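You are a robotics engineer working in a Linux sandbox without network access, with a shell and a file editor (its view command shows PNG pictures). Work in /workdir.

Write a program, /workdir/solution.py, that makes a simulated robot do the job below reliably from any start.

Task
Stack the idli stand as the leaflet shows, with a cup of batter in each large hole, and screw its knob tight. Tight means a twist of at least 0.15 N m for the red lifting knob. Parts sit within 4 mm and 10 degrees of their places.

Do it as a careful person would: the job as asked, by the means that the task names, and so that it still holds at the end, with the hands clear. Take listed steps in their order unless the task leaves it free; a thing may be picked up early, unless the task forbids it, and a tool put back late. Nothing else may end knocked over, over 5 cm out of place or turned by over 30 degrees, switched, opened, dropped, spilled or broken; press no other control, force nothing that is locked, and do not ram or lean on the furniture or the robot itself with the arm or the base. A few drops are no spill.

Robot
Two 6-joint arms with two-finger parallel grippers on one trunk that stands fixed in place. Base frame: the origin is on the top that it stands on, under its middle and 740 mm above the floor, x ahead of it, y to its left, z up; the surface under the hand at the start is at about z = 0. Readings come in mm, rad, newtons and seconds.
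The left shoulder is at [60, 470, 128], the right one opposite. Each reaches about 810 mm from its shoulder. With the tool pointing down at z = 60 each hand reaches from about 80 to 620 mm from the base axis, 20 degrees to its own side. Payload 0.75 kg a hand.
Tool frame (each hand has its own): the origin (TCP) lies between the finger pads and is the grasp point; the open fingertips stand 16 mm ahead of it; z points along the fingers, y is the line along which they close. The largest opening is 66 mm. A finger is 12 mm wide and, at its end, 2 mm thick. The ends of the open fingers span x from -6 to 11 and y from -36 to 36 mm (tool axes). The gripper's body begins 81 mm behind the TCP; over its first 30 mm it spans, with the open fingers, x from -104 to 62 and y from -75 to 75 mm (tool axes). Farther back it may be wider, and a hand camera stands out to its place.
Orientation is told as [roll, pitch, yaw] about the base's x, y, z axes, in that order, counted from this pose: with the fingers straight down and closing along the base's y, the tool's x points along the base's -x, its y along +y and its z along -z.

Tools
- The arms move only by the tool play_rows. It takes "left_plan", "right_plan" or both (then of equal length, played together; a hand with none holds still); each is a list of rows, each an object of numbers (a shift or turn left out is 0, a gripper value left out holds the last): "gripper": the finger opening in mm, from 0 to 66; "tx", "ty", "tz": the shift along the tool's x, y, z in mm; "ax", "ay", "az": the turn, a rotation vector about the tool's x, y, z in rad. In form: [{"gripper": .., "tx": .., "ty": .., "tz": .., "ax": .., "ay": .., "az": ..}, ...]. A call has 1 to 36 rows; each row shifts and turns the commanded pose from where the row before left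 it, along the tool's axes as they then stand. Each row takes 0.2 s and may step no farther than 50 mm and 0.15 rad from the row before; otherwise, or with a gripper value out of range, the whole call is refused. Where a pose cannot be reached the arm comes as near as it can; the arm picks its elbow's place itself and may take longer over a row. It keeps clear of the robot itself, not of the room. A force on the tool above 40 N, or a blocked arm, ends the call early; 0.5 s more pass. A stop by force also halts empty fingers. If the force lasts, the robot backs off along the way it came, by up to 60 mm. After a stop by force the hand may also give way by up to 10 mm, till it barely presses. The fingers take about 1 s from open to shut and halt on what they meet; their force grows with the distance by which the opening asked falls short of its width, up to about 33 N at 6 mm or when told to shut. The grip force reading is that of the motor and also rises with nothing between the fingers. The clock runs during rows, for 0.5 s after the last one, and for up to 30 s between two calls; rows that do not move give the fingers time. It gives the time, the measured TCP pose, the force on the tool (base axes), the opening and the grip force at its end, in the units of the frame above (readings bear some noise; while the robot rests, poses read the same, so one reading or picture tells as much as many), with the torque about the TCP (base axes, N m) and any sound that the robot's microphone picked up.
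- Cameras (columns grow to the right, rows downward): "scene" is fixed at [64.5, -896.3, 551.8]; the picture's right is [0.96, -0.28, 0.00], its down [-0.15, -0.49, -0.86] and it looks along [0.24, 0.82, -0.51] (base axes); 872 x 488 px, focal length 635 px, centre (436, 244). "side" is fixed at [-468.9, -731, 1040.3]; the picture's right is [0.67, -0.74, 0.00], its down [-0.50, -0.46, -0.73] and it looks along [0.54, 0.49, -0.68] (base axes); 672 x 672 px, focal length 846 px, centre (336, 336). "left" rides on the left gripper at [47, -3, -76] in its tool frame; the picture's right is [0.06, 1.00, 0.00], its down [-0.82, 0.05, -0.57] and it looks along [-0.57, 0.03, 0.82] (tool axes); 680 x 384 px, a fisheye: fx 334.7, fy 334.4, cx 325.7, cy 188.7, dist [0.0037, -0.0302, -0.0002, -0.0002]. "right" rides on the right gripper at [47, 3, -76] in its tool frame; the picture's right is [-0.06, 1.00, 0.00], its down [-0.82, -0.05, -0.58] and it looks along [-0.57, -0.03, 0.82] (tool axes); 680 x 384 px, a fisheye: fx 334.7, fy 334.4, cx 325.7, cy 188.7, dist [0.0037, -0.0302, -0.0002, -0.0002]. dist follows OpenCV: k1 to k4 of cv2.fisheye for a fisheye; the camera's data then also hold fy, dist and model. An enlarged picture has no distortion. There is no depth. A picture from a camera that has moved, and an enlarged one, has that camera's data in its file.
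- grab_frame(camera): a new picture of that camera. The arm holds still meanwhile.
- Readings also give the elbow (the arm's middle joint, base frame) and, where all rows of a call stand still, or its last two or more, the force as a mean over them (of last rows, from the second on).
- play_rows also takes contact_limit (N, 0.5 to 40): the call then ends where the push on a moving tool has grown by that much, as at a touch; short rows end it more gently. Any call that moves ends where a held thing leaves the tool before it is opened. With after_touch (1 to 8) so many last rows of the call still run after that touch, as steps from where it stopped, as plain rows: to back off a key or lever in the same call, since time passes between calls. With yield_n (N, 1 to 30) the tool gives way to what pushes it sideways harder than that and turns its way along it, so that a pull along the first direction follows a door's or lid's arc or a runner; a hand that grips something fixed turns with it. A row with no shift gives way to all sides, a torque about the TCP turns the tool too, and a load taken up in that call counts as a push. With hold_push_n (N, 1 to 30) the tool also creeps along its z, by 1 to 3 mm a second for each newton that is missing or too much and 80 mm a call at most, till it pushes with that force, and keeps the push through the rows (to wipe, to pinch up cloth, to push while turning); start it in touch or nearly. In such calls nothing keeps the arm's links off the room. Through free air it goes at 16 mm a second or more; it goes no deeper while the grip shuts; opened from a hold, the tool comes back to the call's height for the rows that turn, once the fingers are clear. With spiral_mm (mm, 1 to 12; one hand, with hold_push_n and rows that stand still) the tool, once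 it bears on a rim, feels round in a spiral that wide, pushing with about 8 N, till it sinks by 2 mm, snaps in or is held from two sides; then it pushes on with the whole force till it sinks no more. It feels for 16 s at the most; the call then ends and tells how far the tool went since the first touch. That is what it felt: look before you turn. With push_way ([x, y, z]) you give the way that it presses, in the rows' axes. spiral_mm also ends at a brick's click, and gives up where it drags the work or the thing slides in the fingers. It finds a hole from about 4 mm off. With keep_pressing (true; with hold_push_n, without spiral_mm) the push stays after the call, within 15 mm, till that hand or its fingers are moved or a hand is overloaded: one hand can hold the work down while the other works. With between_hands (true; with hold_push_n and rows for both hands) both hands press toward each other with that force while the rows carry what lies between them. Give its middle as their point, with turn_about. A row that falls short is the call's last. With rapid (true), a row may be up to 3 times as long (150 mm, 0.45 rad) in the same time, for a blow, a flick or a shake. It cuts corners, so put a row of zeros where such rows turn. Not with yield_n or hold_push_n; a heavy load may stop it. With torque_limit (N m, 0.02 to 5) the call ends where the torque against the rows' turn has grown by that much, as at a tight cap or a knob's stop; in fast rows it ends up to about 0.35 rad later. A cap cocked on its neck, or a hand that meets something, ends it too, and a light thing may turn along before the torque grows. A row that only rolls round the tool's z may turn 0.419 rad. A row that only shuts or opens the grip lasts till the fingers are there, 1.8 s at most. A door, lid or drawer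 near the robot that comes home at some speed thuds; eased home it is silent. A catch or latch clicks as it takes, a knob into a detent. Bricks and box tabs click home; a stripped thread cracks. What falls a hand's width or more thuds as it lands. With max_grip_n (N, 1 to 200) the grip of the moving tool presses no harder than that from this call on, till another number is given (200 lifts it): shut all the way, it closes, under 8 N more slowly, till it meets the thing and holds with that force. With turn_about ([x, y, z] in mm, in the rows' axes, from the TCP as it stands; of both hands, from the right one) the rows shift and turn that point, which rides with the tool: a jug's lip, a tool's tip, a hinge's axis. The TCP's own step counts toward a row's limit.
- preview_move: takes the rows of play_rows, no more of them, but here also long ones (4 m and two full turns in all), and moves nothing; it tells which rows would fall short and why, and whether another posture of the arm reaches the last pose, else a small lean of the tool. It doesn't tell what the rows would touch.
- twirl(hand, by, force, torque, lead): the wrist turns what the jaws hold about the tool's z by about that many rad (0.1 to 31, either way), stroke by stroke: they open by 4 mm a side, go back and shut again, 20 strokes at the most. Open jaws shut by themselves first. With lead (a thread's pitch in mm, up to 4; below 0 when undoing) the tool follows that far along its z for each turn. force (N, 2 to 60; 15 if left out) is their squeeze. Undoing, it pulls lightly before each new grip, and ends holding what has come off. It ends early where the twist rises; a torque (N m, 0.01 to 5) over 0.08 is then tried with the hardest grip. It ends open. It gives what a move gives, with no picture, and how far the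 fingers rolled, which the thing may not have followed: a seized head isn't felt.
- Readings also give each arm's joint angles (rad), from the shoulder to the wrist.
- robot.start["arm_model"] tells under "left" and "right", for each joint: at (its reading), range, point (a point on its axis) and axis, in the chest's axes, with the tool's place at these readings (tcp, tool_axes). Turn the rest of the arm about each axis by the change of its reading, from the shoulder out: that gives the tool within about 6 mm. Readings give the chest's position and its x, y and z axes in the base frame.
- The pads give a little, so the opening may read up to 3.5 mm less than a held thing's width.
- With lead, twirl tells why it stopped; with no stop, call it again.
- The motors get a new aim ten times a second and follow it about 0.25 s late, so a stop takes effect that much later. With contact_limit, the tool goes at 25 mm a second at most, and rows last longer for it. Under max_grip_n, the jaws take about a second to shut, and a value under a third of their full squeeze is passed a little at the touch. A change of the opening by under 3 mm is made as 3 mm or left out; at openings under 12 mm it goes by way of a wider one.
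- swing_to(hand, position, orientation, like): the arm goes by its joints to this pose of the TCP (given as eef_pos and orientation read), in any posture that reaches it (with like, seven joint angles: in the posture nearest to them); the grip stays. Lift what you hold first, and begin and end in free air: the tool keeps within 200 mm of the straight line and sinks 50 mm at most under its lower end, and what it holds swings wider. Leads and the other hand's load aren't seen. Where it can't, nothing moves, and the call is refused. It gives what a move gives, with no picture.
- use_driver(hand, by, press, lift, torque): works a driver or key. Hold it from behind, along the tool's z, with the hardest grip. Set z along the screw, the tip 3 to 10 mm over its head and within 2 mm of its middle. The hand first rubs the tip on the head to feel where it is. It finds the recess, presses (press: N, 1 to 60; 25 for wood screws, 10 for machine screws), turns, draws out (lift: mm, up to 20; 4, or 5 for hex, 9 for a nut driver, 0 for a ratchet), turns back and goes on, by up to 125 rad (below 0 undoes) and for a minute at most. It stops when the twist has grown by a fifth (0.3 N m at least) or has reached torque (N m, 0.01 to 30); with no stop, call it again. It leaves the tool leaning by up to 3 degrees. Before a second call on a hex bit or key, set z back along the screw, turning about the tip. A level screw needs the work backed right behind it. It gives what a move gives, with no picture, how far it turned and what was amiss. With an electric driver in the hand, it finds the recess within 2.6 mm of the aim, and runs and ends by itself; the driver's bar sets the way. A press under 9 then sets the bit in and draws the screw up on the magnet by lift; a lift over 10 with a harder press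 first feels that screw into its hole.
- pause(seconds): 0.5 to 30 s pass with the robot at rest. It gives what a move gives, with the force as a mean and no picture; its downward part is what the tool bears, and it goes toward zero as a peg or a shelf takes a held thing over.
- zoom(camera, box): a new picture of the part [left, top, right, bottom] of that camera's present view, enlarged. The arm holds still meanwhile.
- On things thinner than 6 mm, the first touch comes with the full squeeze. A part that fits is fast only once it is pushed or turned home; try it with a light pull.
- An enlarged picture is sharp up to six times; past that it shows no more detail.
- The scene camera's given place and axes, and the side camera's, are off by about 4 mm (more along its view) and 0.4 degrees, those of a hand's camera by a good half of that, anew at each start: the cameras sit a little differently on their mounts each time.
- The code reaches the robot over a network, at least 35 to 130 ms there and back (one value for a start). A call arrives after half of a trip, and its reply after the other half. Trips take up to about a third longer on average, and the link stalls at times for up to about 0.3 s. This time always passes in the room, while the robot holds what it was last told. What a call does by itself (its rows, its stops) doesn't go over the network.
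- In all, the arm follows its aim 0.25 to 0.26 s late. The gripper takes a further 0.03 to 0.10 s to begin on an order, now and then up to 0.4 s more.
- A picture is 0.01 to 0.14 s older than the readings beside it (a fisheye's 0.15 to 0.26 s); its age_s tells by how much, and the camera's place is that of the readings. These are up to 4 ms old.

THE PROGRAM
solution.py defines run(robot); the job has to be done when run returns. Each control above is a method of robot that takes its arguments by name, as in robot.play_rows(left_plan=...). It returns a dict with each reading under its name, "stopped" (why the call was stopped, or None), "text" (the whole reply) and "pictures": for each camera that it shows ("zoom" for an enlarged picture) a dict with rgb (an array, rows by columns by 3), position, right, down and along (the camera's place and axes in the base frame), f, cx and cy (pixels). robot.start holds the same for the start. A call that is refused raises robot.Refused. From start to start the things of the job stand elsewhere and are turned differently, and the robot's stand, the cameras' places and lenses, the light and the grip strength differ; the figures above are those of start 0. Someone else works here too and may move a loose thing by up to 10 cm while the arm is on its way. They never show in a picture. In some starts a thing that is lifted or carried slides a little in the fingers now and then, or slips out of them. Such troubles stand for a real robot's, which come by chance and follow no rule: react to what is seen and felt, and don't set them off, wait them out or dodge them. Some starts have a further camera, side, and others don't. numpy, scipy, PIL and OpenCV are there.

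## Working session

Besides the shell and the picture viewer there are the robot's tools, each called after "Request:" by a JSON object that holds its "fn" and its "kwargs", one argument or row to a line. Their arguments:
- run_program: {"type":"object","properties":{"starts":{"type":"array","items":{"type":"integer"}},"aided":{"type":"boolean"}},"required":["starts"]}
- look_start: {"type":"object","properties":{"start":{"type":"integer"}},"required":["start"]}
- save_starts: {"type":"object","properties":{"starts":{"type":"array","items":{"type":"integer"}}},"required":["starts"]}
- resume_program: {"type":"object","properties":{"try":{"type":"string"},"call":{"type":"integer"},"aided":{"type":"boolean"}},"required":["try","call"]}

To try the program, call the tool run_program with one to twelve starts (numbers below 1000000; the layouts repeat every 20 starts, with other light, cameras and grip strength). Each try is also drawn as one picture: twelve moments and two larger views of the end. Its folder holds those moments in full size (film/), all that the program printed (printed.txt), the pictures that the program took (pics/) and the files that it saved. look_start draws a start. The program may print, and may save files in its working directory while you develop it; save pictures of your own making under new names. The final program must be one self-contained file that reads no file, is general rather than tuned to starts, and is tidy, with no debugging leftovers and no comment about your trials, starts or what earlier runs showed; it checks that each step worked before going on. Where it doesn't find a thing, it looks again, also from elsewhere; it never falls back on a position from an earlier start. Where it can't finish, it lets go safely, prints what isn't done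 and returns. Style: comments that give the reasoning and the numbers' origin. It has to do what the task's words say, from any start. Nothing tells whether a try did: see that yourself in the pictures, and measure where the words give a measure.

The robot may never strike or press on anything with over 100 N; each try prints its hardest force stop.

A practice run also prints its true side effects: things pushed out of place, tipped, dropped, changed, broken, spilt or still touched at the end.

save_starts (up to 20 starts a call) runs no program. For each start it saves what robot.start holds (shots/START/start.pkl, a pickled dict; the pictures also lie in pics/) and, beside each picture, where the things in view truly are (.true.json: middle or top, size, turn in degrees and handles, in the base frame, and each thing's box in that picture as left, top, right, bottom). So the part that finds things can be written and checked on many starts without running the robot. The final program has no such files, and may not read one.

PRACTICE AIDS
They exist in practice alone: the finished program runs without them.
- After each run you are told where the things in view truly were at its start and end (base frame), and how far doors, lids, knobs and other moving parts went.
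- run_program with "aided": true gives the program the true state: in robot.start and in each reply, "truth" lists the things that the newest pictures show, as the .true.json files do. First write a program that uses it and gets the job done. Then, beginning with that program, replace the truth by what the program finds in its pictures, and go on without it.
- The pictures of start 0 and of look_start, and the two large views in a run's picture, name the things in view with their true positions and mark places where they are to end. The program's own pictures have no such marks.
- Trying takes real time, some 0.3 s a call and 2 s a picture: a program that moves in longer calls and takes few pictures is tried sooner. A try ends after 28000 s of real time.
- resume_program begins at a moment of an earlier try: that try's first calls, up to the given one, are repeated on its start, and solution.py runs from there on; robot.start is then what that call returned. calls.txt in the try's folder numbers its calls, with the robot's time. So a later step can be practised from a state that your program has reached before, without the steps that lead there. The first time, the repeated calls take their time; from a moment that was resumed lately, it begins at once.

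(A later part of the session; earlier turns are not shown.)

```bash
cd /workdir && cat dev/survey.py
```

```text
# ---------------------------------------------------------------- finding the parts

def level_distance(first, second):
    return np.hypot(*(first[:2] - second[:2]))


class Survey:
    """Looks over the table with the hand cameras, calibrates the arms and lists the parts."""

    def __init__(self, scene):
        self.scene, self.arms = scene, scene.arms
        self.calibration = Calibration(self.arms)
        self.plate_marks, self.pictures = [], []
        self.misses = []  # places where a part was expected and not seen

    def look_at(self, arm, point, distance, turns=(0, 40, -40), leans=(-18, 0, 15, 30)):
        tool = self.scene.viewpoint(arm, np.asarray(point, float), distance, turns, leans)
        if tool is None:
            return None
        self.scene.travel(arm, tool)
        return arm.look()

    def look_round(self, arm, point, distance):
        """Pictures of one place from up to three sides."""
        for turn in (0, 70, -70):
            picture = self.look_at(arm, point, distance, (turn, turn + 20, turn - 20), (-10, 5, -25, 20))
            if picture:
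                yield picture

    def scan(self, arm, turn=0):
        """Pictures of all that the arm reaches on the table, each place in at least two."""
        inward = -np.sign(arm.shoulder[1])
        for column, bearing in enumerate((0, 27, 54)):
            for radius in (190, 300, 410, 520)[::(-1) ** column]:
                point = arm.shoulder * [1, 1, 0] + rotation(UP * inward * bearing * DEG) @ [radius, 0, 0]
                picture = self.look_at(arm, point, 310, (turn, 0))
                if picture:
                    yield picture

    def calibrate_on_plates(self, picture):
        camera = picture.camera
        for seen in PLATE.find(picture, 14, camera[:3, 3] + 120 * camera[:3, 2], 260):
            if seen.match < 0.8:  # true plates match better; the leaflet's drawings reach 0.73
                continue
            frame = seen.in_base
            # Two plates are never within 90 mm of each other.
            mark = next((mark for mark in self.plate_marks if level_distance(mark.point, frame[:3, 3]) < 90), None)
            if mark is None or self.calibration.surprise(seen, mark) > 5:  # new, or it was moved
                self.plate_marks = [other for other in self.plate_marks if other is not mark]
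                mark = Mark([*frame[:2, 3], 14], yaw_of(frame), 10)
                self.plate_marks.append(mark)
            self.calibration.add(seen, mark)
            self.calibration.solve(3)

    def sightings(self, kind, picture):
        """The parts of this kind in a picture that are neither drawn on the leaflet nor on the stand."""
        scene = self.scene
        return [seen for seen in kind.find(picture, kind.rest, picture.camera[:3, 3], 260)
                if scene.leaflet.distance(seen.at_height(kind.rest)[None])[0] > 0
                and level_distance(seen.at_height(kind.rest), scene.stand.tip[:3, 3]) > PLATE.radius]

    @staticmethod
    def agreed(kind, sightings):
        """Groups of sightings that put a part on the same spot, the surest first."""
        groups = []
        for seen in sightings:
            point = seen.at_height(kind.rest)
            group = next((group for group in groups if level_distance(group[0].at_height(kind.rest), point) < 9), None)
            groups.append([seen]) if group is None else group.append(seen)
        return sorted((group for group in groups if len(group) > 1),
                      key=lambda group: -sum(seen.match ** 4 for seen in group))

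    def first(self):
        scene, calibration = self.scene, self.calibration
        for arm in self.arms:
            self.calibrate_on_plates(arm.whole_picture)
        for arm in self.arms:
            scene.park(arm)
        for turn in (0, 50, -50):
            for arm in self.arms:
                for picture in self.scan(arm, turn):
                    self.calibrate_on_plates(picture)
                    self.pictures.append(picture)
                scene.park(arm)
            if len(self.plate_marks) >= 3:
                break
        else:
            raise Stuck('the base and its two plates were not all found')
        # The base's sheet stands on feet, 17 mm higher than the plates lie.
        self.plate_marks.sort(key=lambda mark: -mark.point[2])
        for mark, height in zip(self.plate_marks, (STAND_SHEET, PLATE.rest, PLATE.rest)):
            mark.height, mark.height_spread = height, 0.2
        calibration.solve(4)
        base = self.plate_marks[0]
        scene.stand = Stand(base.frame)
        scene.fence_off_leaflet(max(mark.point[0] for mark in self.plate_marks) + PLATE.radius, base.point[1])
        marks = [(PLATE, mark) for mark in self.plate_marks[1:3]]
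        for kind, count in ((CUP, 12), (SPACER, 3), (WASHER, 1), (KNOB, 1)):
            groups = self.agreed(kind, [seen for picture in self.pictures for seen in self.sightings(kind, picture)])
            dbg('groups', kind.name, [(len(g), *g[0].at_height(kind.rest)[:2].round().astype(int).tolist()) for g in groups])
            for group in groups[:count]:
                marks.append((kind, Mark(group[0].at_height(kind.rest), height_spread=0.3)))
                for seen in group:
                    calibration.add(seen, marks[-1][1], whole=False)
        calibration.solve(4)
        scene.stand = Stand(base.frame)
        scene.loose = [Part(kind, mark.frame) for kind, mark in marks]
        scene.unknown = []

    def search(self, arm, kind, near=None):
        """Look for a part that is not on the list, round a place first and then all over the table.

        Where close looks have twice shown nothing, a find counts only if there is no other.
        Tells whether a part was found.
        """
        scene, sightings, unlisted = self.scene, [], []
        nearby = [] if near is None else self.look_round(arm, [*near[:2], kind.rest], 290)
        for picture in itertools.chain(nearby, self.scan(arm, 0), self.scan(arm, 50)):
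            sightings += self.sightings(kind, picture)
            found = [Part(kind, self.resting_pose(kind, group)) for group in self.agreed(kind, sightings)]
            unlisted = [part for part in found if all(
                level_distance(part.point, other.point) > kind.radius for other in scene.loose if other.kind is kind)]
            fresh = [part for part in unlisted if sum(level_distance(part.point, miss) < 5 for miss in self.misses) < 2]
            if fresh:
                unlisted = fresh
                break
        dbg('search', kind.name, near, [part.point for part in unlisted])
        scene.loose += unlisted[:1]
        return bool(unlisted)

    @staticmethod
    def resting_pose(kind, group):
        """Where a group's lines of sight meet best: with the part as it was laid out, on a tray or on the table."""
        def scatter(z):
            return np.std([seen.at_height(z) for seen in group], axis=0).sum()

        z = min((kind.rest, TRAY_FLOOR + kind.height, kind.height), key=lambda z: scatter(z) + 0.3 * (z != kind.rest))
        return level_pose(np.mean([seen.at_height(z) for seen in group], axis=0), yaw_of(group[0].in_base))

    def sight_stand(self, picture, newcomers=()):
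        """Correct the stand's place by a picture from close by; tells whether it shows the stand there.

        A part in hand hides too much to tell a turn or a tilt from a shift; then only the shift is
        sought. newcomers are parts that were just put on.
        """
        stand = self.scene.stand
        load = [solid.at(picture.tool) for solid in self.scene.load(picture.arm)]
        guess, turns, turn, tilt = stand.plate, [0], 0.0005, 0.0005
        if not load:
            guess, turns, turn = stand.tipped([*stand.parts, *newcomers]), np.arange(-7, 8) * DEG, 0.03
            tilt = 0.015 if stand.has_play else 0.002
        solids = load + stand.solids([TIERS]) + [solid for part in newcomers for solid in part.solids(guess)]
        guess = picture.seek(stand.outline, guess, 4, turns, solids)
        seen = picture.fit(stand.outline, guess, [2, 2, 0.3, tilt, tilt, turn], 2, solids)
        dbg('stand', seen and (round(seen.match, 2), round(seen.cover, 2), (difference(seen.in_base, stand.plate) * [1, 1, 1, 57, 57, 57])[[0, 1, 3, 4, 5]].round(1)), round(stand.turn_to_post(yaw_of(stand.plate)) / DEG, 1))
        if seen is None or seen.match < 0.5:
            return False
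        stand.set_plate(pose(seen.at_height(stand.plate[2, 3]), seen.in_base[:3, :3]))
        return True

    def sight_post(self, picture):
        """The same by the post's top, enlarged from that picture; plates have play, so this is surer."""
        stand = self.scene.stand
        picture = picture.arm.look_closely(stand.tip[:3, 3], 30)
        solids = [solid for part in stand.parts if part.kind is WASHER for solid in part.solids(stand.plate)]
        guess = picture.seek(post_outline, stand.tip, 4, np.arange(-8, 9, 2) * DEG, solids)
        seen = picture.fit(post_outline, guess, [2, 2, 0.05, 0.001, 0.001, 0.05], 0.4, solids)
        dbg('post', seen and (round(seen.match, 2), round(seen.cover, 2), difference(seen.in_base, stand.tip)[[0, 1, 5]].round(3)))
        if seen is None or seen.match < 0.55:
            return False
        stand.set_tip(level_pose(seen.at_height(stand.tip[2, 3]), yaw_of(seen.in_base)))
        return True

    def find_stand(self, arm):
        """Find the stand from above, even if it was moved by 10 cm."""
        stand = self.scene.stand
        for picture in self.look_round(arm, stand.plate[:3, 3], 260):
            if self.sight_stand(picture):
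                return
            known = stand.plate
            yaws = yaw_of(known) + np.arange(-42, 43, 6) * DEG  # the holes repeat every 90 degrees
            for guess in picture.matches(stand.outline(UP * 260), known[2, 3], known[:3, 3], 130, 2.0, yaws, 0.1)[:3]:
                stand.set_plate(guess)
                if self.sight_stand(picture):
                    return
            stand.set_plate(known)
        raise Setback('the stand is not to be seen')

    def circle_stand(self, arm, mark):
        """Calibrate on the stand from close by, in postures like those of the work."""
        for turn, lean, distance in ((0, 15, 210), (60, -10, 200), (100, -29, 190), (145, -25, 230),
                                     (30, 0, 250), (-50, -10, 200), (-100, -29, 190), (-145, -25, 230)):
            picture = self.look_at(arm, mark.point, distance, (turn, turn + 15, turn - 15), (lean, lean + 12))
            seen = picture and picture.fit(PLATE.outline, mark.frame, PLATE.spread, 5, self.scene.stand.solids([TIERS]))
            dbg('circle', seen and (round(seen.match, 2), round(seen.cover, 2), round(self.calibration.surprise(seen, mark), 1)))
            if seen and seen.match > 0.8 and seen.cover > 0.35 and self.calibration.surprise(seen, mark) < 8:
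                self.calibration.add(seen, mark)
                self.calibration.solve()
                self.scene.stand = Stand(level_pose([*mark.point[:2], STAND_SHEET], mark.state[3]))

    def free_spot(self):
        """Where both arms can work on the stand, and its feet stay off the green trays and the parts."""
        scene = self.scene
        points = np.array([(x, y, 5.0) for x in range(90, 340, 6) for y in range(-200, 201, 3)])
        votes = np.zeros(len(points))
        for picture in self.pictures:
            colours, shown = picture.colours(points, scene.things())
            votes += shown * np.sign(colours[:, 1] - colours[:, 0] - 4)
        trays = points[votes > 0]

        def merit(spot):
            room = min(np.linalg.norm(trays[:, :2] - spot[:2], axis=1).min(initial=999),
                       *(level_distance(part.point, spot) - part.kind.radius for part in scene.loose))
            # The feet stand out to 84 mm. A vertical hand reaches 532 mm from its shoulder at the knob's
            # height. Nearer than x = 220 the trunk begins to crowd the hands.
            beyond = max(max(level_distance(arm.shoulder, spot) for arm in self.arms) - 518, 0)
            return min(room, 91) - beyond - 0.05 * level_distance(spot, np.array([220, 5]))

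        spot = max((np.array([x, y, STAND_SHEET]) for x in range(180, 241, 5) for y in range(-60, 61, 2)), key=merit)
        dbg('spot', spot, merit(spot), np.linalg.norm(trays[:, :2] - spot[:2], axis=1).min(initial=999))
        return spot
```

```bash
cd /workdir && cat dev/job.py
```

```text
# ---------------------------------------------------------------- the job

LOOKING_DOWN = -29  # degrees of lean at which the camera stands right above the fingertips
# How a part is held: how far under its frame the fingertips go, its width there, and the force in N.
Grip = collections.namedtuple('Grip', 'depth width force')
GRIPS = {CUP: Grip(9, 58, 18), SPACER: Grip(10, 20, 20), PLATE: Grip(-3, 20, 30), WASHER: Grip(5.5, 26, 28),
         KNOB: Grip(15, 30, 25)}
HEADINGS = np.arange(0, 360, 6) * DEG
STROKE = 4.75  # of the hand's 6.1 rad of roll; the rest is for its zero's error and for tightening
KNOB_SET_ON = TIP - 2 * TIER + KNOB.height - 5  # over the top plate, after a first turn on the stud
TRIES = 8


def grip_pose(point, yaw, lean):
    """The tool pose (lean in degrees) that puts the fingers' lowest corner at point; upright, the tool's axis."""
    axes = tool_axes(yaw, lean * DEG)
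    return pose(point - axes @ [np.interp(lean, (-29, 0, 29), (-3, 0, 8)), 0, 16], axes)


def backed_off(tool, distance):
    """The tool shifted level, so that its camera sees past the held part what was under it."""
    return shifted(tool, -distance * unit(tool[:3, 0] * [1, 1, 0]))


class Job:
    """The left hand does the cups, the right one all that goes on the post."""

    def __init__(self, robot):
        self.left, self.right = self.arms = [Arm(robot, name) for name in ('left', 'right')]
        self.scene = Scene(self.arms)
        self.survey = Survey(self.scene)
        self.taken_from = None  # the pose at which the part in hand was picked up
        self.let_go_at = None   # where a part left the fingers, as long as it is not known where it went
        self.idle_twists = []   # the torque readings while the knob ran free

    def other(self, arm):
        return self.right if arm is self.left else self.left

    # ------------------------------------------------------------ holding things

    @staticmethod
    def has_width(arm, width):
        """The pads give, so the opening reads up to 3.5 mm less than what they hold."""
        return -4.5 < arm.gap - width < 2.5

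    def fetch(self, arm, kind, lean, plate_heading=None):
        """Pick up the loose part of this kind that is nearest to the stand, unless one is in hand."""
        scene, grip = self.scene, GRIPS[kind]
        if scene.held[arm]:
            return scene.held[arm]
        if not any(part.kind is kind for part in scene.loose):
            self.survey.search(arm, kind)
        part = min((part for part in scene.loose if part.kind is kind), default=None,
                   key=lambda part: level_distance(part.point, scene.stand.tip[:3, 3]))
        if part is None:
            raise Stuck(f'no {kind.name} is left to be found')
        depth, top = grip.depth, HUB_TOP * (kind is PLATE)
        if kind is WASHER and part.point[2] < WASHER.rest - 5:  # off its pedestal only upright fingers get at it
            lean, depth = 0, WASHER.height + 1

        def at(z, yaw):
            return grip_pose(part.point + UP * z, yaw, lean)

        def cost(yaw):
            """Turning takes time, and a plate should come to the post with the hand turned as planned."""
            amiss = 0 if plate_heading is None else wrap(yaw - yaw_of(part.frame) - plate_heading, np.pi / 2)
            return abs(wrap(yaw - heading(arm.tool))) + 20 * abs(amiss)

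        hover = max(CLUTTER_TOP - part.point[2], top) + 14
        lifted = CLUTTER_TOP + 14 - part.point[2] + kind.height - depth
        options = [(cost(yaw), [at(z, yaw) for z in (hover, -depth, lifted)]) for yaw in HEADINGS]
        tool = scene.best_poses(arm, options, [part, CLUTTER])[0]
        scene.travel(arm, tool)
        self.sight_part(arm, part)
        arm.land(at(top + 4, heading(tool)))
        goal = at(-depth, heading(tool))
        arm.line_to(shifted(arm.tool, -UP * arm.miss(goal)[2]), 6, touching=True)
        dbg('reached', arm.miss(goal))
        if arm.miss(goal)[2] > 4:
            raise Setback(f'the fingers do not get down to the {kind.name}')
        arm.grip(0, grip.force)
        dbg('gap', arm.gap, arm.reply[arm.name + '_grasp_force'], arm.miss(goal))
        if not self.has_width(arm, grip.width):
            raise Setback(f'the fingers shut to {arm.gap:.0f} mm instead of on the {kind.name}')
        scene.loose.remove(part)
        self.survey.misses += [part.point] * (2 if kind is WASHER else 0)  # its bare pedestal looks like it
        scene.held[arm], self.taken_from = Part(kind, inverse(arm.tool) @ part.frame), part.frame
        scene.lift(arm, CLUTTER_TOP + 8)
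        self.check_grip(arm)
        return scene.held[arm]

    def sight_part(self, arm, part):
        """Correct a loose part's place from right above it. If it has gone, look for it."""
        kind = part.kind
        seen = kind.sight(arm.look(), part.frame)
        dbg(kind.name, 'seen', seen and difference(seen.in_base, part.frame)[:3].round(1))
        if seen is None:
            self.scene.loose.remove(part)
            self.survey.misses.append(part.point)
            self.survey.search(arm, kind, part.point)
            raise Setback(f'the {kind.name} was no longer where it had been seen')
        part.frame = level_pose(seen.at_height(part.point[2]), yaw_of(seen.in_base))

    def check_grip(self, arm):
        kind = self.scene.held[arm].kind
        if arm.gap < GRIPS[kind].width - 8:
            raise Setback(f'the {kind.name} slipped out of the fingers')

    def measure_held(self, picture):
        """The fingers shift a part as they shut, and it may slide on the way."""
        held = self.scene.held[picture.arm]
        for slide in (0, 6):
            seen = held.kind.sight(picture, shifted(picture.tool @ held.frame, -UP * slide))
            dbg('held', slide, picture.arm.gap, seen and (difference(seen.in_base, picture.tool @ held.frame) * [1, 1, 1, 57, 57, 57]).round(1))
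            if seen:
                held.frame = seen.in_tool
                return

    def release(self, arm):
        self.let_go_at = carry(arm.tool, self.scene.held[arm].point)
        self.scene.held[arm] = None
        arm.grip(WIDE_OPEN)

    def put_back(self, arm):
        """Set the part in hand down where it was taken from."""
        scene, held = self.scene, self.scene.held[arm]
        goal = self.taken_from @ inverse(held.frame)
        scene.travel(arm, shifted(goal, UP * (CLUTTER_TOP + 12)))
        arm.line_to(goal, 6, touching=True)
        self.release(arm)
        self.let_go_at = None
        scene.loose.append(Part(held.kind, self.taken_from))
        arm.line_to(shifted(arm.tool, UP * 30), 10)

    def recover(self, arm):
        """After a setback: keep a part that is still held, lifting it off the stand; else open the fingers."""
        scene, held = self.scene, self.scene.held[arm]
        if held is None:
            arm.grip(WIDE_OPEN)
            return
        arm.grip(0, GRIPS[held.kind].force)
        point = carry(arm.tool, held.point)
        off_post = level_distance(point, scene.stand.tip[:3, 3])
        if arm.gap < GRIPS[held.kind].width - 8:
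            self.release(arm)
        elif off_post < 12:
            scene.lift(arm, scene.stand.tip[2, 3] + 4)
        elif held.kind is CUP and off_post < PLATE.radius and point[2] < scene.stand.plate[2, 3] + CUP.height + 2:
            # A cup that has met the plate may be cocked in the fingers; the tray sets it upright.
            scene.lift(arm, scene.stand.plate[2, 3] + CUP_BAND + 2)
            self.put_back(arm)

    # ------------------------------------------------------------ the stand

    def bring_stand_near(self):
        """Where the stand is laid out, no hand reaches over its post with the fingers down."""
        scene, arm = self.scene, self.right
        scene.park(self.left)
        self.survey.find_stand(arm)
        spot, base = self.survey.free_spot(), scene.stand.plate
        if level_distance(spot, base[:3, 3]) < 10:
            return
        # With its axes toward the left shoulder, no hole lies right behind the post.
        toward = np.arctan2(*(spot - self.left.shoulder)[1::-1])
        target = level_pose(spot, yaw_of(base) + np.clip(wrap(toward - yaw_of(base), np.pi / 2), -20 * DEG, 20 * DEG))
        options = []
        for quarter, lean in itertools.product(range(4), (-29, 20, 30, 40, 50, 60)):
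            grip = pose(UP * 95, tool_axes(quarter * np.pi / 2, lean * DEG)) @ pose([-2, 0, -6])
            before = grip @ pose([0, 0, -45])
            options.append((abs(lean) / 10, [base @ before, base @ grip, shifted(base @ grip, UP * 20),
                                             shifted(target @ grip, UP * 20), target @ before]))
        before, grip = scene.best_poses(arm, options)[:2]
        dbg('stand grip', np.degrees(heading(grip)), np.degrees(np.arcsin(-grip[2, 0])))
        scene.travel(arm, before)
        if not self.survey.sight_stand(arm.look()):
            raise Setback('the stand was no longer where it had been seen')
        arm.line_to(scene.stand.plate @ inverse(base) @ grip, 12)
        arm.grip(0, 30)
        if not self.has_width(arm, 8):
            raise Setback(f'the fingers shut to {arm.gap:.0f} mm instead of on the post')
        held = inverse(arm.tool) @ scene.stand.plate
        try:
            arm.line_to(shifted(arm.tool, UP * 20), 8)
            arm.line_to(shifted(target, UP * 20) @ inverse(held), 15)
            guess = arm.tool @ held
            seen = arm.look().fit(PLATE.outline, guess, PLATE.spread, 6, Stand(guess).solids([TIERS]))
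            dbg('stand in hand', seen and (round(seen.match, 2), round(seen.cover, 2), difference(seen.in_base, guess).round(2)))
            if seen and seen.match > 0.6:
                held = seen.in_tool
            arm.land(shifted(target, UP * 8) @ inverse(held), held[:3, 3], within=2.5)
        finally:  # wherever it has got to, it is set down
            here = arm.tool @ held
            scene.stand = Stand(level_pose([*here[:2, 3], STAND_SHEET], yaw_of(here)))
            arm.line_to(shifted(scene.stand.plate, -UP) @ inverse(held), 4, touching=True)
        arm.grip(WIDE_OPEN)
        arm.line_to(arm.tool @ pose([0, 0, -45]), 15)
        self.survey.find_stand(arm)
        dbg('stand set', difference(scene.stand.plate, target))
        if level_distance(spot, scene.stand.plate[:3, 3]) > 10:
            raise Setback('the stand did not get to its place')

    def calibrate_at_stand(self):
        mark = Mark(self.scene.stand.plate[:3, 3], yaw_of(self.scene.stand.plate))
        for arm in (self.right, self.left):
            self.scene.park(self.other(arm))
            self.survey.circle_stand(arm, mark)

    def approach(self, arm, hover, sight):
        """Carry the held part to hover(), and look at it and, by sight(picture), at the stand."""
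        for second_time in (False, True):
            self.scene.travel(arm, hover())
            self.check_grip(arm)
            picture = arm.look()
            self.measure_held(picture)
            if sight(picture) or second_time:
                return
            self.scene.park(arm)  # the empty hand has the freer view
            self.survey.find_stand(self.other(arm))
            self.scene.park(self.other(arm))

    def place(self, arm, kind, seat, put):
        """Bring a part to its seat (in the uppermost plate's frame) by put(seat), and see that it is there."""
        self.scene.park(self.other(arm))
        if self.let_go_at is None:
            put(seat)
        at_stand = level_distance(self.let_go_at, self.scene.stand.tip[:3, 3]) < PLATE.radius
        seated, astray = self.inspect(arm, kind, seat) if at_stand else (False, None)
        if seated:
            self.let_go_at = None
            return
        # No part is spare: until this one turns up, the next try only looks again.
        if astray and kind is CUP:
            self.scene.loose.append(astray)
            self.let_go_at = None
        elif self.survey.search(arm, kind, self.let_go_at):
            self.let_go_at = None
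        raise Setback(f'the {kind.name} is not in its place')

    def inspect(self, arm, kind, seat):
        """Look from where the hand is, and if that does not show the part in its seat, from other sides.

        Tells whether it is seated and, if it was only seen a little beside or above its seat, where.
        """
        stand, part, astray = self.scene.stand, Part(kind, level_pose(seat)), None
        for picture in itertools.chain([arm.look()], self.survey.look_round(arm, carry(stand.plate, seat), 210)):
            if kind is not PLATE:
                self.survey.sight_stand(picture, [part])
            guess = pose(carry(stand.plate, seat), (stand.tip if kind is PLATE else stand.plate)[:3, :3])
            seen = kind.sight(picture, guess, [POST.at(stand.tip)] * (kind is not KNOB))
            dbg('seated', seen and (difference(seen.in_base, guess) * [1, 1, 1, 57, 57, 57]).round(1), seen and round(level_distance(seen.at_height(guess[2, 3]), guess[:3, 3]), 1))
            if seen is None:
                continue
            # Heights come from apparent sizes, so they are less sure than places.
            point, high = seen.at_height(guess[2, 3]), seen.in_base[2, 3] - guess[2, 3]
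            if level_distance(point, guess[:3, 3]) < 3 and -6 < high < 4 and tilt_of(seen.in_base) < 7 * DEG:
                if kind is PLATE:
                    stand.set_plate(level_pose(point, yaw_of(seen.in_base)))
                stand.parts = [] if kind is PLATE else stand.parts + [part]
                return True, None
            astray = Part(kind, level_pose(seen.in_base[:3, 3]))
        return False, astray

    # ------------------------------------------------------------ cups

    def add_cup(self):
        """The holes are filled from the far side, so that the hand never reaches over a cup."""
        stand = self.scene.stand
        seats = [seat for seat in HOLES + UP * CUP_BAND if not any(np.allclose(seat, part.point) for part in stand.parts)]
        seat = max(seats, key=lambda seat: level_distance(carry(stand.plate, seat), self.left.shoulder))
        return lambda: self.place(self.left, CUP, seat, self.put_cup)

    def put_cup(self, seat):
        scene, stand, arm = self.scene, self.scene.stand, self.left

        def point(z):
            """A cup turns its plate as it slides in: aim it so that the plates' holes come in line."""
            turn = np.clip(stand.turn_to_post(yaw_of(stand.plate)), -2 * DEG, 2 * DEG)
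            return carry(stand.plate, rotation(UP * turn) @ seat) + UP * z

        hover = CUP.height + 8  # its foot clears the other cups
        depth = GRIPS[CUP].depth
        options = [((lean - LOOKING_DOWN) / 12, [grip_pose(point(z - depth), yaw, lean) for z in (hover, 0)])
                   for yaw in HEADINGS for lean in (LOOKING_DOWN, -24, -18, -10, 0, 12)]
        tool = scene.best_poses(arm, options, [TIERS, CLUTTER])[0]
        dbg('CUP', seat[:2], np.degrees(np.arcsin(-tool[2, 0])), np.degrees(heading(tool)))
        held = self.fetch(arm, CUP, np.degrees(np.arcsin(-tool[2, 0])))

        def goal(z, yaw):
            return level_pose(point(z), yaw) @ inverse(held.frame)

        options = [(0, [goal(z, yaw) for z in (hover, 0)]) for yaw in HEADINGS]
        yaw = yaw_of(scene.best_poses(arm, options, [TIERS, CLUTTER], room=0)[0] @ held.frame)
        self.approach(arm, lambda: goal(hover, yaw), self.survey.sight_stand)
        arm.land(goal(CUP.height - CUP_BAND + 4, yaw), held.point, within=1.8)
        # Its tapered foot centres it over the last 4 mm; led all the way, it could cock in the fingers.
        arm.line_to(goal(3.5, yaw), 5, touching=True)
        dbg('down', arm.miss(goal(0, yaw), held.point))
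        if arm.miss(goal(0, yaw), held.point)[2] > 11:  # caught on the sheet, it stays 17 mm high
            raise Setback('the cup does not go into its hole')
        self.release(arm)
        arm.line_to(shifted(arm.tool, UP * 30), 10)

    # ------------------------------------------------------------ spacers, plates and the washer

    def add_on_post(self, kind, z):
        return lambda: self.place(self.right, kind, UP * z, functools.partial(self.thread, kind))

    def thread(self, kind, seat):
        scene, stand, arm = self.scene, self.scene.stand, self.right
        tip, depth = stand.tip[2, 3], GRIPS[kind].depth
        over = tip + kind.height + 10
        # With the fingertips 83 mm under the post's tip, the camera comes within 10 mm of it.
        # The lowest parts slide the rest of the way by themselves.
        lowest = max(stand.plate[2, 3] + seat[2] + 1, tip - 83 + depth)
        options = [(0, [grip_pose(stand.on_axis(z - depth), yaw, LOOKING_DOWN) for z in (over + 15, lowest)]) for yaw in HEADINGS]
        planned = heading(scene.best_poses(arm, options, [POST, CLUTTER])[0])
        dbg('THREAD', kind.name, np.degrees(planned))
        held = self.fetch(arm, kind, LOOKING_DOWN, planned - yaw_of(stand.tip) if kind is PLATE else None)

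        def goal(z, yaw):
            return level_pose(stand.on_axis(z), yaw + stand.turn_to_post(yaw) * (kind is PLATE)) @ inverse(held.frame)

        def aside(yaw):
            """From here the post's top is seen beside the part, or through one of a plate's holes."""
            tool = goal(over, yaw)
            if kind is not PLATE:
                return backed_off(tool, 24)
            return shifted(tool, -max(HOLES @ stand.tip[:3, :3].T, key=lambda hole: hole @ tool[:3, 0]))

        options = [(0, [goal(over, yaw), goal(lowest, yaw), aside(yaw), backed_off(goal(over, yaw), 40)]) for yaw in HEADINGS]
        yaw = yaw_of(scene.best_poses(arm, options, [POST, CLUTTER], room=0)[0] @ held.frame)
        self.approach(arm, lambda: aside(yaw), self.survey.sight_post)
        foot = carry(held.frame, -UP * kind.height)
        # The soft arm pushes with 1 N for each mm that it lags; from about 6 N the thin washer flips.
        patience = 3.5 if kind is WASHER else 6.0

        def gets_past(level):
            """Lower the part in small steps, till it is past a level or lags behind."""
            for below in np.arange(patience - 0.5, 12, 1.5):
                tool = goal(level + kind.height - below, yaw)
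                arm.line_to(tool, 2.5, touching=True)
                lag = arm.miss(tool, foot)[2]
                dbg('stage', level, below, arm.miss(tool, foot))
                if below - lag > 4 or lag > patience:
                    return below - lag > 4

        # The joints stop by chance within about 1 mm, which is all the play: so try more than once.
        for _ in range(4):
            arm.line_to(goal(over + 2, yaw), 15)
            arm.land(goal(tip + kind.height + 4, yaw), foot, within=0.8, tries=5)
            dbg('over', arm.miss(goal(tip + kind.height + 4, yaw), foot), np.degrees(heading(arm.tool)))
            if gets_past(tip) and (kind is WASHER or gets_past(tip - TIP + SHOULDER)):
                break
            scene.lift(arm, tip + 2)
        else:
            raise Setback(f'the {kind.name} does not get onto the post')
        arm.line_to(goal(lowest, yaw), 6, touching=True)
        dbg('home', arm.miss(goal(lowest, yaw), foot))
        if arm.miss(goal(lowest, yaw), foot)[2] > 7:
            raise Setback(f'the {kind.name} does not slide down the post')
        self.release(arm)
        scene.travel(arm, backed_off(goal(over, yaw), 40))

    # ------------------------------------------------------------ the knob

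    def stroke_start(self):
        """The hand's axes, upright and turned back as far as a stroke needs."""
        return tool_axes(np.arctan2(*(self.scene.stand.tip[:3, 3] - self.right.shoulder)[1::-1]) + STROKE / 2, 0)

    def add_knob(self):
        return lambda: self.place(self.right, KNOB, UP * KNOB_SET_ON, self.start_knob)

    def start_knob(self, _):
        """Feel the knob onto the stud, and give it a first turn before letting go."""
        stand, arm = self.scene.stand, self.right
        held, axes = self.fetch(arm, KNOB, 0), self.stroke_start()

        def foot():
            return carry(held.frame, -UP * KNOB.height)

        def goal(z, offset=(0, 0)):
            return pose(stand.tip[:3, 3] + UP * z + axes @ ([*offset, 0] - foot()), axes)

        def touch(offset):
            """Where the knob's foot comes to rest under about 8 N, counted from the post's tip."""
            arm.line_to(goal(10, offset), 10)
            arm.land(goal(4, offset), foot(), within=1.0, tries=4)
            arm.line_to(goal(-9, offset), 2.5, touching=True)
            self.check_grip(arm)
            dbg('touch', np.round(offset, 1), arm.miss(goal(0), foot()), arm.reply['right_contact_force'])
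            return arm.miss(goal(0), foot())

        self.approach(arm, lambda: backed_off(goal(10), 20), self.survey.sight_post)
        # The bore is hidden. A touch beside it tells the height at which the knob merely rests on
        # the stud; within 1.3 mm of the bore's middle it sinks 3 to 4 mm lower.
        heights = [touch((0, 5))[2]]
        for offset in [(0, 0), (0, 0), *ring(1.5, 0, 6)[:, :2]]:
            miss = touch(offset)
            if np.median(heights) - miss[2] > 2.3 and np.hypot(*miss[:2]) < 4.5:
                break
            heights.append(miss[2])
        else:
            raise Setback('the knob does not go onto the stud')
        # The push that is left helps the thread to catch.
        arm.roll(STROKE, 0.14, torque_limit=0.12)
        dbg('first stroke', arm.miss(goal(0), foot()), arm.reply['stopped'], arm.reply['right_moment'])
        self.release(arm)

    def grip_knob(self):
        """Turn the open hand back, centre it on the knob and shut it."""
        scene, stand, arm, grip = self.scene, self.scene.stand, self.right, GRIPS[KNOB]
        knob = stand.parts[-1]

        def goal():
            return pose(carry(stand.plate, knob.point) + UP * (FINGERTIPS[2] - grip.depth), self.stroke_start())

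        if np.linalg.norm(arm.miss(goal())) > 12:
            scene.travel(arm, goal())
        else:
            arm.roll(wrap(heading(arm.tool) - heading(goal()) + np.pi - 1) - np.pi + 1, 0.4)
        guess = stand.plate @ knob.frame
        seen = KNOB.sight(arm.look(), guess)
        dbg('knob', seen and (round(seen.match, 2), seen.in_base[:3, 3].round(1)), arm.miss(goal()))
        if seen:
            stand.set_tip(level_pose([*seen.in_base[:2, 3], stand.tip[2, 3]], yaw_of(stand.tip)))
            knob.frame = shifted(knob.frame, UP * (seen.in_base[2, 3] - guess[2, 3]))
        miss = arm.miss(goal())
        if np.hypot(*miss[:2]) > 1.5 or abs(miss[2]) > 2.5:
            arm.line_to(shifted(goal(), UP * 6), 8)
            arm.land(goal())
        arm.grip(0, grip.force)
        if not self.has_width(arm, grip.width):
            raise Setback(f'the fingers shut to {arm.gap:.0f} mm instead of on the knob')

    def screw_knob(self):
        """Stroke by stroke till the twist rises: 8 mm of thread take ten strokes at a pitch of 1 mm."""
        arm = self.right
        for _ in range(14):
            self.grip_knob()
            if self.scene.stand.parts[-1].point[2] > KNOB_SET_ON - 1.5:  # the thread may not have caught yet
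                arm.line_to(shifted(arm.tool, -3 * UP), touching=True)
            ran_free = arm.roll(STROKE, 0.14, torque_limit=0.12)
            dbg('stroke', ran_free, arm.angles[5], arm.reply['right_moment'], arm.reply['right_contact_force'], arm.gap)
            if ran_free:
                self.idle_twists.append(arm.reply['right_moment'][2])
            tight = not ran_free and self.tighten()
            arm.grip(WIDE_OPEN if tight else 46)
            if tight:
                return
        raise Stuck('the knob does not get tight')

    def tighten(self):
        """Turn on in small steps, since a stop on torque springs back. Tells whether the twist is enough.

        The readings include the joint's friction, as seen while the knob ran free. The aim of
        0.25 N m leaves room for their noise. Pressing down keeps the stand from turning along.
        """
        arm, idle = self.right, np.median(self.idle_twists or [0.1])
        arm.line_to(shifted(arm.tool, -7 * UP), touching=True)
        twists = [0.0]
        while len(twists) < 22 and min(twists[-2:]) < 0.25:
            arm.roll(0.02, 0.02)
            twists.append(arm.reply['right_moment'][2] - idle)
        dbg('twists', idle, np.round(twists, 2), arm.angles[5], arm.reply['right_contact_force'])
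        return min(twists[-2:]) > 0.19

    # ------------------------------------------------------------ the whole

    def steps(self):
        """What is to be done, in the leaflet's order: a name, the hand, and the step to try."""
        yield 'finding the parts', self.right, self.survey.first
        yield 'moving the stand into reach', self.right, self.bring_stand_near
        yield 'calibrating at the stand', self.right, self.calibrate_at_stand
        for tier in (1, 2, 3):
            if tier > 1:
                yield f'the plate of tier {tier}', self.right, self.add_on_post(PLATE, TIER)
            for number in (1, 2, 3, 4):
                yield f'cup {number} of tier {tier}', self.left, self.add_cup()
            yield f'spacer {tier}', self.right, self.add_on_post(SPACER, HUB_TOP + SPACER.height)
        yield 'the washer', self.right, self.add_on_post(WASHER, HUB_TOP + SPACER.height + WASHER.height)
        yield 'setting the knob on', self.right, self.add_knob()
        yield 'screwing the knob tight', self.right, self.screw_knob

    def persist(self, name, arm, step):
        for tried in range(TRIES):
            try:
                if tried:
                    self.recover(arm)
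                return step()
            except Setback as setback:
                print(f'Setback at {name}: {setback}')
        raise Stuck(f'it failed {TRIES} times')

    def withdraw(self, arm):
        """Put back what is in hand, and get clear."""
        if self.scene.held[arm]:
            self.put_back(arm)
        self.scene.park(arm)


def run(robot):
    job = Job(robot)
    for name, arm, step in job.steps():
        try:
            job.persist(name, arm, step)
        except Stuck as reason:
            print(f'Not done: {name} and all that follows, as {reason}.')
            break
    else:
        print('Done: the stand is stacked and its knob is tight.')
    for arm in job.arms:
        try:
            job.persist('withdrawing', arm, functools.partial(job.withdraw, arm))
        except Stuck:
            print(f'Not done: the {arm.name} hand could not withdraw.')
```

```bash
cd /workdir && cat dev/log.py dev/show.py dev/off.py dev/fitview.py dev/build.py dev/rd.py; ls runs | tail -20; ls runs/017_start30 | head; cat runs/017_start30/printed.txt | cut -c1-200 | tail -30
```

```text
# ---- dev only: logging wrapper
import pickle as _pk, traceback as _tb, time as _tm
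np.set_printoptions(suppress=True,linewidth=200)
_LOG=[None]
class _Log:
    def __init__(s,robot):
        s._r=robot; s.start=robot.start; s.Refused=robot.Refused; s._f=open('log.pkl','wb'); s.n=0; _LOG[0]=s
        s._put('start',{},robot.start)
    def _put(s,name,kw,rep):
        o={k:v for k,v in rep.items() if k!='pictures'}; o['n']=s.n
        o['pictures']={c:{k:(v if k!='rgb' else cv2.imencode('.png',v)[1]) for k,v in p.items()} for c,p in rep.get('pictures',{}).items()}
        _pk.dump((name,kw,o),s._f); s._f.flush()
    def note(s,tag,obj):
        _pk.dump(('note',tag,obj),s._f); s._f.flush()
    def __getattr__(s,name):
        def f(**kw):
            rep=getattr(s._r,name)(**kw); s.n+=1; s._put(name,kw,rep); return rep
        return f
_follow=Arm.follow
def _f(s,path,*a,**k):
    q0=s.angles.copy()
    try: return _follow(s,path,*a,**k)
    finally:
        if len(path): _LOG[0].note('follow',dict(n=_LOG[0].n,arm=s.name,q0=q0,goal=path[-1],prev=path[max(len(path)-3,0)],q=s.angles.copy(),aim=s.aim,push=s.push,tq=s.gravity_torques(s.angles),miss=difference(s.tool,s.true_tool(path[-1])),tool=s.tool,who=[f.name for f in _tb.extract_stack()[-5:-1]]))
Arm.follow=_f
_look=Arm.look
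def _l(s,*a,**k):
    p=_look(s,*a,**k); p.n=_LOG[0].n; _LOG[0].note('look',dict(n=p.n,arm=s.name,errors=s.errors.copy(),gap=s.gap,who=[f.name for f in _tb.extract_stack()[-5:-1]])); return p
Arm.look=_l
_lookc=Arm.look_closely
def _lc(s,*a,**k):
    p=_lookc(s,*a,**k); p.n=_LOG[0].n; _LOG[0].note('look',dict(n=p.n,arm=s.name,errors=s.errors.copy(),gap=s.gap,who=[f.name for f in _tb.extract_stack()[-5:-1]])); return p
Arm.look_closely=_lc
_fit=Picture.fit
def _ft(s,outline,guess,spread,reach,solids=()):
    r=_fit(s,outline,guess,spread,reach,solids); who=[f.name for f in _tb.extract_stack()[-4:-1]]
    if 'sightings' not in who and 'find' not in who and 'calibrate_on_plates' not in who:
        fr=r.frame if r else inverse(s.camera)@guess; X=carry(fr,outline(inverse(fr)[:3,3])[:,:3]); X=X[s.shows(X,solids)] if len(X) else X
        _LOG[0].note('fit',dict(n=getattr(s,'n',0),who=who,guess=guess,base=r and r.in_base,tool=r and r.in_tool,match=r and r.match,cover=r and r.cover,px=s.project(X)))
    return r
Picture.fit=_ft
_print=print
def print(*a,**k):
    _LOG[0].note('print',(_LOG[0].n,' '.join(map(str,a)))); _print(*a,**k)
def dbg(*a):
    _LOG[0].note('print',(_LOG[0].n,' '.join(str(np.round(x,3) if isinstance(x,(float,np.ndarray)) else x) for x in a)))
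_run=run
def run(robot):
    _run(_Log(robot))
import sys; sys.path.insert(0,'/workdir/dev'); import rd,numpy as np
np.set_printoptions(suppress=True,linewidth=200,precision=2)
run=sys.argv[1]; a=int(sys.argv[2]) if len(sys.argv)>2 else 0; b=int(sys.argv[3]) if len(sys.argv)>3 else 1e9; mv=len(sys.argv)>4
for n,t,o in rd.load('/workdir/runs/'+run,False):
    if n!='note':
        if a<=o['n']<=b and o.get('stopped'): print(o['n'],'STOP',o['stopped'])
        continue
    if t=='print' and a<=o[0]<=b: print(o[0],o[1].replace('array','').replace('np.float64','').replace('  ',' ').replace('  ',' '))
    if t=='follow' and mv and a<=o['n']<=b: print('   ',o['n'],o['who'][-1],o['miss'][:3],np.degrees(o['miss'][3:]),'dq',((o['goal']-o['q0'])*1e3).round().astype(int),'miss',((o['q']-o['goal'])*1e3).round(1))
# dev only: rebuild Pictures (with the calibration of the moment) from a logged run
import sys,time,pickle,copy; sys.path.insert(0,'/workdir/dev')
for _p in ('core','parts','scene'): exec(open(f'/workdir/dev/{_p}.py').read())
import rd
np.set_printoptions(suppress=True,linewidth=200,precision=2)
class _R: pass
def looks(run,lo=0,hi=1e9,final=False):
    L=rd.load('/workdir/runs/'+run,False); NF={}
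    for m,u,f in L:
        if m=='note' and u=='fit': NF.setdefault(f['n'],[]).append(f)
    r=_R(); r.start=L[0][2]
    dec=lambda p:{**p,'rgb':cv2.imdecode(p['rgb'],1)}
    r.start={**r.start,'pictures':{c:dec(p) for c,p in r.start['pictures'].items()}}
    arms={n:Arm(r,n) for n in ('left','right')}; last=None
    fin={o['arm']:o['errors'] for n,t,o in L if n=='note' and t=='look'}
    for n,t,o in L:
        if n!='note':
            if 'left_eef_pos' in o:
                for a in arms.values(): a.reply_=o
            last=o
        elif t=='look' and lo<=o['n']<=hi:
            a=copy.copy(arms[o['arm']]); a.read(a.reply_); a.errors=fin[o['arm']] if final else o['errors']
            d=dec(list(last['pictures'].values())[0])
            if int(run[:3])<=16: a.angles=a.angles_for(camera_pose(d)@inverse(a.mount),a.angles)
            p=Picture(d,a,o.get('scale',1)); p.data=d; p.n=o['n']; p.who=o['who']; p.fits=NF.get(p.n,[])
            if p.fisheye is None and p.fits and 'scale' not in o:
                q=Picture(d,a,6*np.linalg.norm(carry(inverse(p.camera),p.fits[0]['guess'][:3,3]))/d['f']); q.n,q.who,q.fits,q.data=p.n,p.who,p.fits,d; p=q
            yield p
def draw(p,pts,col=(0,255,255),im=None,s=1):
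    im=cv2.resize(p.rgb[:,:,::-1],None,fx=s,fy=s,interpolation=cv2.INTER_CUBIC) if im is None else im
    for u in pts: cv2.circle(im,tuple(np.round(((u+.5)*s-.5)*8).astype(int)),6,col,-1,cv2.LINE_AA,3)
    return im
def sheet(ims,cols,name='/workdir/pics/m.png'):
    ims=ims+[ims[0]*0]*(-len(ims)%cols); cv2.imwrite(name,np.vstack([np.hstack(ims[i:i+cols]) for i in range(0,len(ims),cols)]))
# fitview RUN scale cols n n n ... : logged pictures with the fits drawn in
exec(open('/workdir/dev/off.py').read())
run,s,cols=sys.argv[1],float(sys.argv[2]),int(sys.argv[3]); ns=[int(a) for a in sys.argv[4:]]; ims=[]
for p in looks(run,min(ns),max(ns)):
    if p.n in ns:
        k=s*384/p.rgb.shape[0]; im=draw(p,[],s=k)
        for f,c in zip(p.fits,[(0,255,255),(255,0,255),(255,255,0),(0,0,255)]*20): draw(p,f['px'],c,im,k)
        im=np.pad(im,((0,0),(0,int(round(680*s))-im.shape[1]),(0,0)))[:int(384*s)]
        cv2.putText(im,f'{p.n} {p.who[-1]}',(4,16),0,.5,(0,255,255),1); ims.append(im)
sheet(ims,cols)
import sys
open('/workdir/solution.py','w').write('\n'.join(open('/workdir/dev/'+p+'.py').read() for p in sys.argv[1:]))
import pickle,cv2,numpy as np,glob
def load(run,pics=True):
    if isinstance(run,int): run=glob.glob(f'/workdir/runs/{run:03d}_*')[0]
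    out=[]
    with open(run+'/log.pkl','rb') as f:
        while True:
            try: e=pickle.load(f)
            except EOFError: break
            if e[0]!='note' and pics:
                for p in e[2]['pictures'].values(): p['rgb']=cv2.imdecode(p['rgb'],1)
            out.append(e)
    return out
013_start0
014_start0
014_start3
015_start1
015_start13
015_start14
015_start19
015_start2
015_start4
016_start13
016_start14
016_start19
017_start20
017_start23
017_start25
017_start26
017_start27
017_start28
017_start29
017_start30
calls.txt
film
film.png
log.pkl
pics
printed.txt
solution.py
Setback at the plate of tier 2: the fingers shut to 0 mm instead of on the plate
Setback at the plate of tier 2: the plate was no longer where it had been seen
Setback at cup 3 of tier 2: stopped in row 24 (left hand): the held thing left the tool; the commanded pose is now the measured one
Setback at cup 3 of tier 2: the cup is not in its place
Setback at spacer 3: the spacer was no longer where it had been seen
Setback at spacer 3: the spacer was no longer where it had been seen
Setback at spacer 3: the spacer was no longer where it had been seen
Setback at spacer 3: the spacer was no longer where it had been seen
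Setback at spacer 3: the spacer was no longer where it had been seen
Setback at spacer 3: the spacer was no longer where it had been seen
Setback at spacer 3: the spacer was no longer where it had been seen
Setback at spacer 3: the spacer was no longer where it had been seen
Not done: spacer 3 and all that follows, as it failed 8 times.
```

```bash
cd /workdir && for s in 20 23 25 26 27 28 29 30; do echo "== $s"; cut -c1-220 runs/017_start$s/printed.txt | head -30; python3 dev/show.py 017_start$s | grep -E "twists|stroke " | tail -3 | cut -c1-260; done
```

```text
== 20
Setback at cup 1 of tier 1: stopped in row 1 (left hand): the held thing left the tool; the commanded pose is now the measured one
Setback at cup 1 of tier 1: the cup is not in its place
Setback at the plate of tier 2: the fingers shut to 0 mm instead of on the plate
Setback at the plate of tier 2: the plate was no longer where it had been seen
Done: the stand is stacked and its knob is tight.
595 stroke True 2.325 [-0.04, -0.05, 0.13] [-0.9, -4.9, -0.6] 28.4
604 stroke False -2.104 [-0.08, -0.02, -0.28] [0.7, 4.1, 2.1] 28.4
621 twists 0.09 [0. 0.15 0.18 0.19 0.19 0.14 0.17 0.18 0.23 0.21 0.24 0.27 0.24 0.22 0.25 0.28] -1.815 [1.3, 2.0, 3.1]
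== 23
Done: the stand is stacked and its knob is tight.
568 stroke True 2.409 [-0.08, 0.17, 0.11] [1.5, 0.2, 0.2] 28.5
577 stroke False -2.041 [-0.16, -0.06, -0.21] [0.3, 3.1, 2.3] 28.5
592 twists 0.08 [0. 0.17 0.17 0.12 0.21 0.14 0.19 0.17 0.19 0.23 0.23 0.21 0.26 0.25] -1.791 [0.9, 4.0, 9.0]
== 25
Done: the stand is stacked and its knob is tight.
551 stroke True 2.352 [0.01, -0.07, 0.19] [0.4, 0.1, 0.3] 28.5
558 stroke False -2.167 [-0.05, 0.08, -0.27] [0.4, 1.2, -0.1] 28.5
577 twists 0.12 [0. 0.18 0.17 0.12 0.19 0.19 0.2 0.19 0.21 0.18 0.19 0.2 0.22 0.29 0.23 0.23 0.3 0.25] -1.84 [-0.6, -4.7, -0.1]
== 26
Setback at the plate of tier 2: stopped in row 8 (right hand): the held thing left the tool; the commanded pose is now the measured one
Setback at the plate of tier 2: the plate is not in its place
Setback at cup 3 of tier 3: stopped in row 10 (left hand): the held thing left the tool; the commanded pose is now the measured one
Setback at cup 3 of tier 3: the cup is not in its place
Setback at cup 3 of tier 3: the cup is not in its place
Setback at cup 3 of tier 3: the cup is not in its place
Setback at cup 3 of tier 3: the cup is not in its place
Setback at cup 3 of tier 3: the cup is not in its place
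Setback at cup 3 of tier 3: the cup is not in its place
Setback at cup 3 of tier 3: the cup was no longer where it had been seen
Not done: cup 3 of tier 3 and all that follows, as it failed 8 times.
== 27
Setback at cup 1 of tier 1: the cup was no longer where it had been seen
Done: the stand is stacked and its knob is tight.
580 stroke True 2.382 [0.11, 0.04, 0.14] [-1.4, -3.5, 2.2] 28.4
589 stroke False -2.044 [-0.09, 0.03, -0.32] [0.1, 2.6, 2.4] 28.4
600 twists 0.12 [0. 0.17 0.2 0.19 0.19 0.25 0.24 0.2 0.25 0.25] -1.879 [2.5, 5.8, 9.0]
== 28
Setback at spacer 3: the spacer was no longer where it had been seen
Done: the stand is stacked and its knob is tight.
567 stroke True 2.435 [0.1, -0.09, 0.12] [0.6, -0.2, 0.5] 28.3
576 stroke False -2.052 [-0.08, -0.01, -0.24] [0.4, 3.3, 3.0] 28.3
587 twists 0.08 [0. 0.19 0.17 0.17 0.2 0.2 0.17 0.24 0.26 0.26] -1.883 [-0.6, -3.7, 4.7]
== 29
Done: the stand is stacked and its knob is tight.
557 stroke True 2.333 [-0.07, -0.05, 0.16] [2.0, 7.0, 1.8] 28.4
564 stroke False -2.122 [-0.02, 0.1, -0.31] [-0.2, 0.3, 1.0] 28.4
577 twists 0.1 [0. 0.14 0.18 0.23 0.21 0.19 0.22 0.27 0.21 0.24 0.26 0.27] -1.912 [0.6, -0.2, 4.6]
== 30
Setback at the plate of tier 2: the fingers shut to 0 mm instead of on the plate
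Setback at the plate of tier 2: the plate was no longer where it had been seen
Setback at cup 3 of tier 2: stopped in row 24 (left hand): the held thing left the tool; the commanded pose is now the measured one
Setback at cup 3 of tier 2: the cup is not in its place
Setback at spacer 3: the spacer was no longer where it had been seen
Setback at spacer 3: the spacer was no longer where it had been seen
Setback at spacer 3: the spacer was no longer where it had been seen
Setback at spacer 3: the spacer was no longer where it had been seen
Setback at spacer 3: the spacer was no longer where it had been seen
Setback at spacer 3: the spacer was no longer where it had been seen
Setback at spacer 3: the spacer was no longer where it had been seen
Setback at spacer 3: the spacer was no longer where it had been seen
Not done: spacer 3 and all that follows, as it failed 8 times.
```

```bash
cd /workdir && python3 dev/show.py 017_start30 495 530 | cut -c1-200; python3 dev/fitview.py 017_start30 1.3 2 501 509 505 507; echo; python3 dev/show.py 017_start28 | grep -B3 -A3 "spacer seen None" | cut -c1-200
```

```text
498 stand ((0.55), (0.13), ([-0.9, -0.1, -2.6, 0.9, -1.2])) 0.2
498  sight cup ((0.6), (0.6), True)
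498 seated [ 0.8 -0.4 -1.3 0. 0. 0. ] 0.9
499 THREAD spacer 174.0
501  sight spacer ((0.92), (0.92), False)
501 spacer seen None
505 search spacer [ 237.516 -299.73 30.978] [([ 237.34998838, -300.24677428, 31.  ])]
505 Setback at spacer 3: the spacer was no longer where it had been seen
507 THREAD spacer 174.0
509  sight spacer ((0.85), (0.85), False)
509 spacer seen None

428 seated [-0.5 0.5 -0.5 -0. -0. 0. ] 0.7
429 THREAD spacer 174.0
431  sight spacer ((0.87), (0.87), False)
431 spacer seen None
435 search spacer [ 253.858 -275.486 30.993] [([ 254.31822041, -276.06571888, 31.  ])]
435 Setback at spacer 3: the spacer was no longer where it had been seen
437 THREAD spacer 174.0
```

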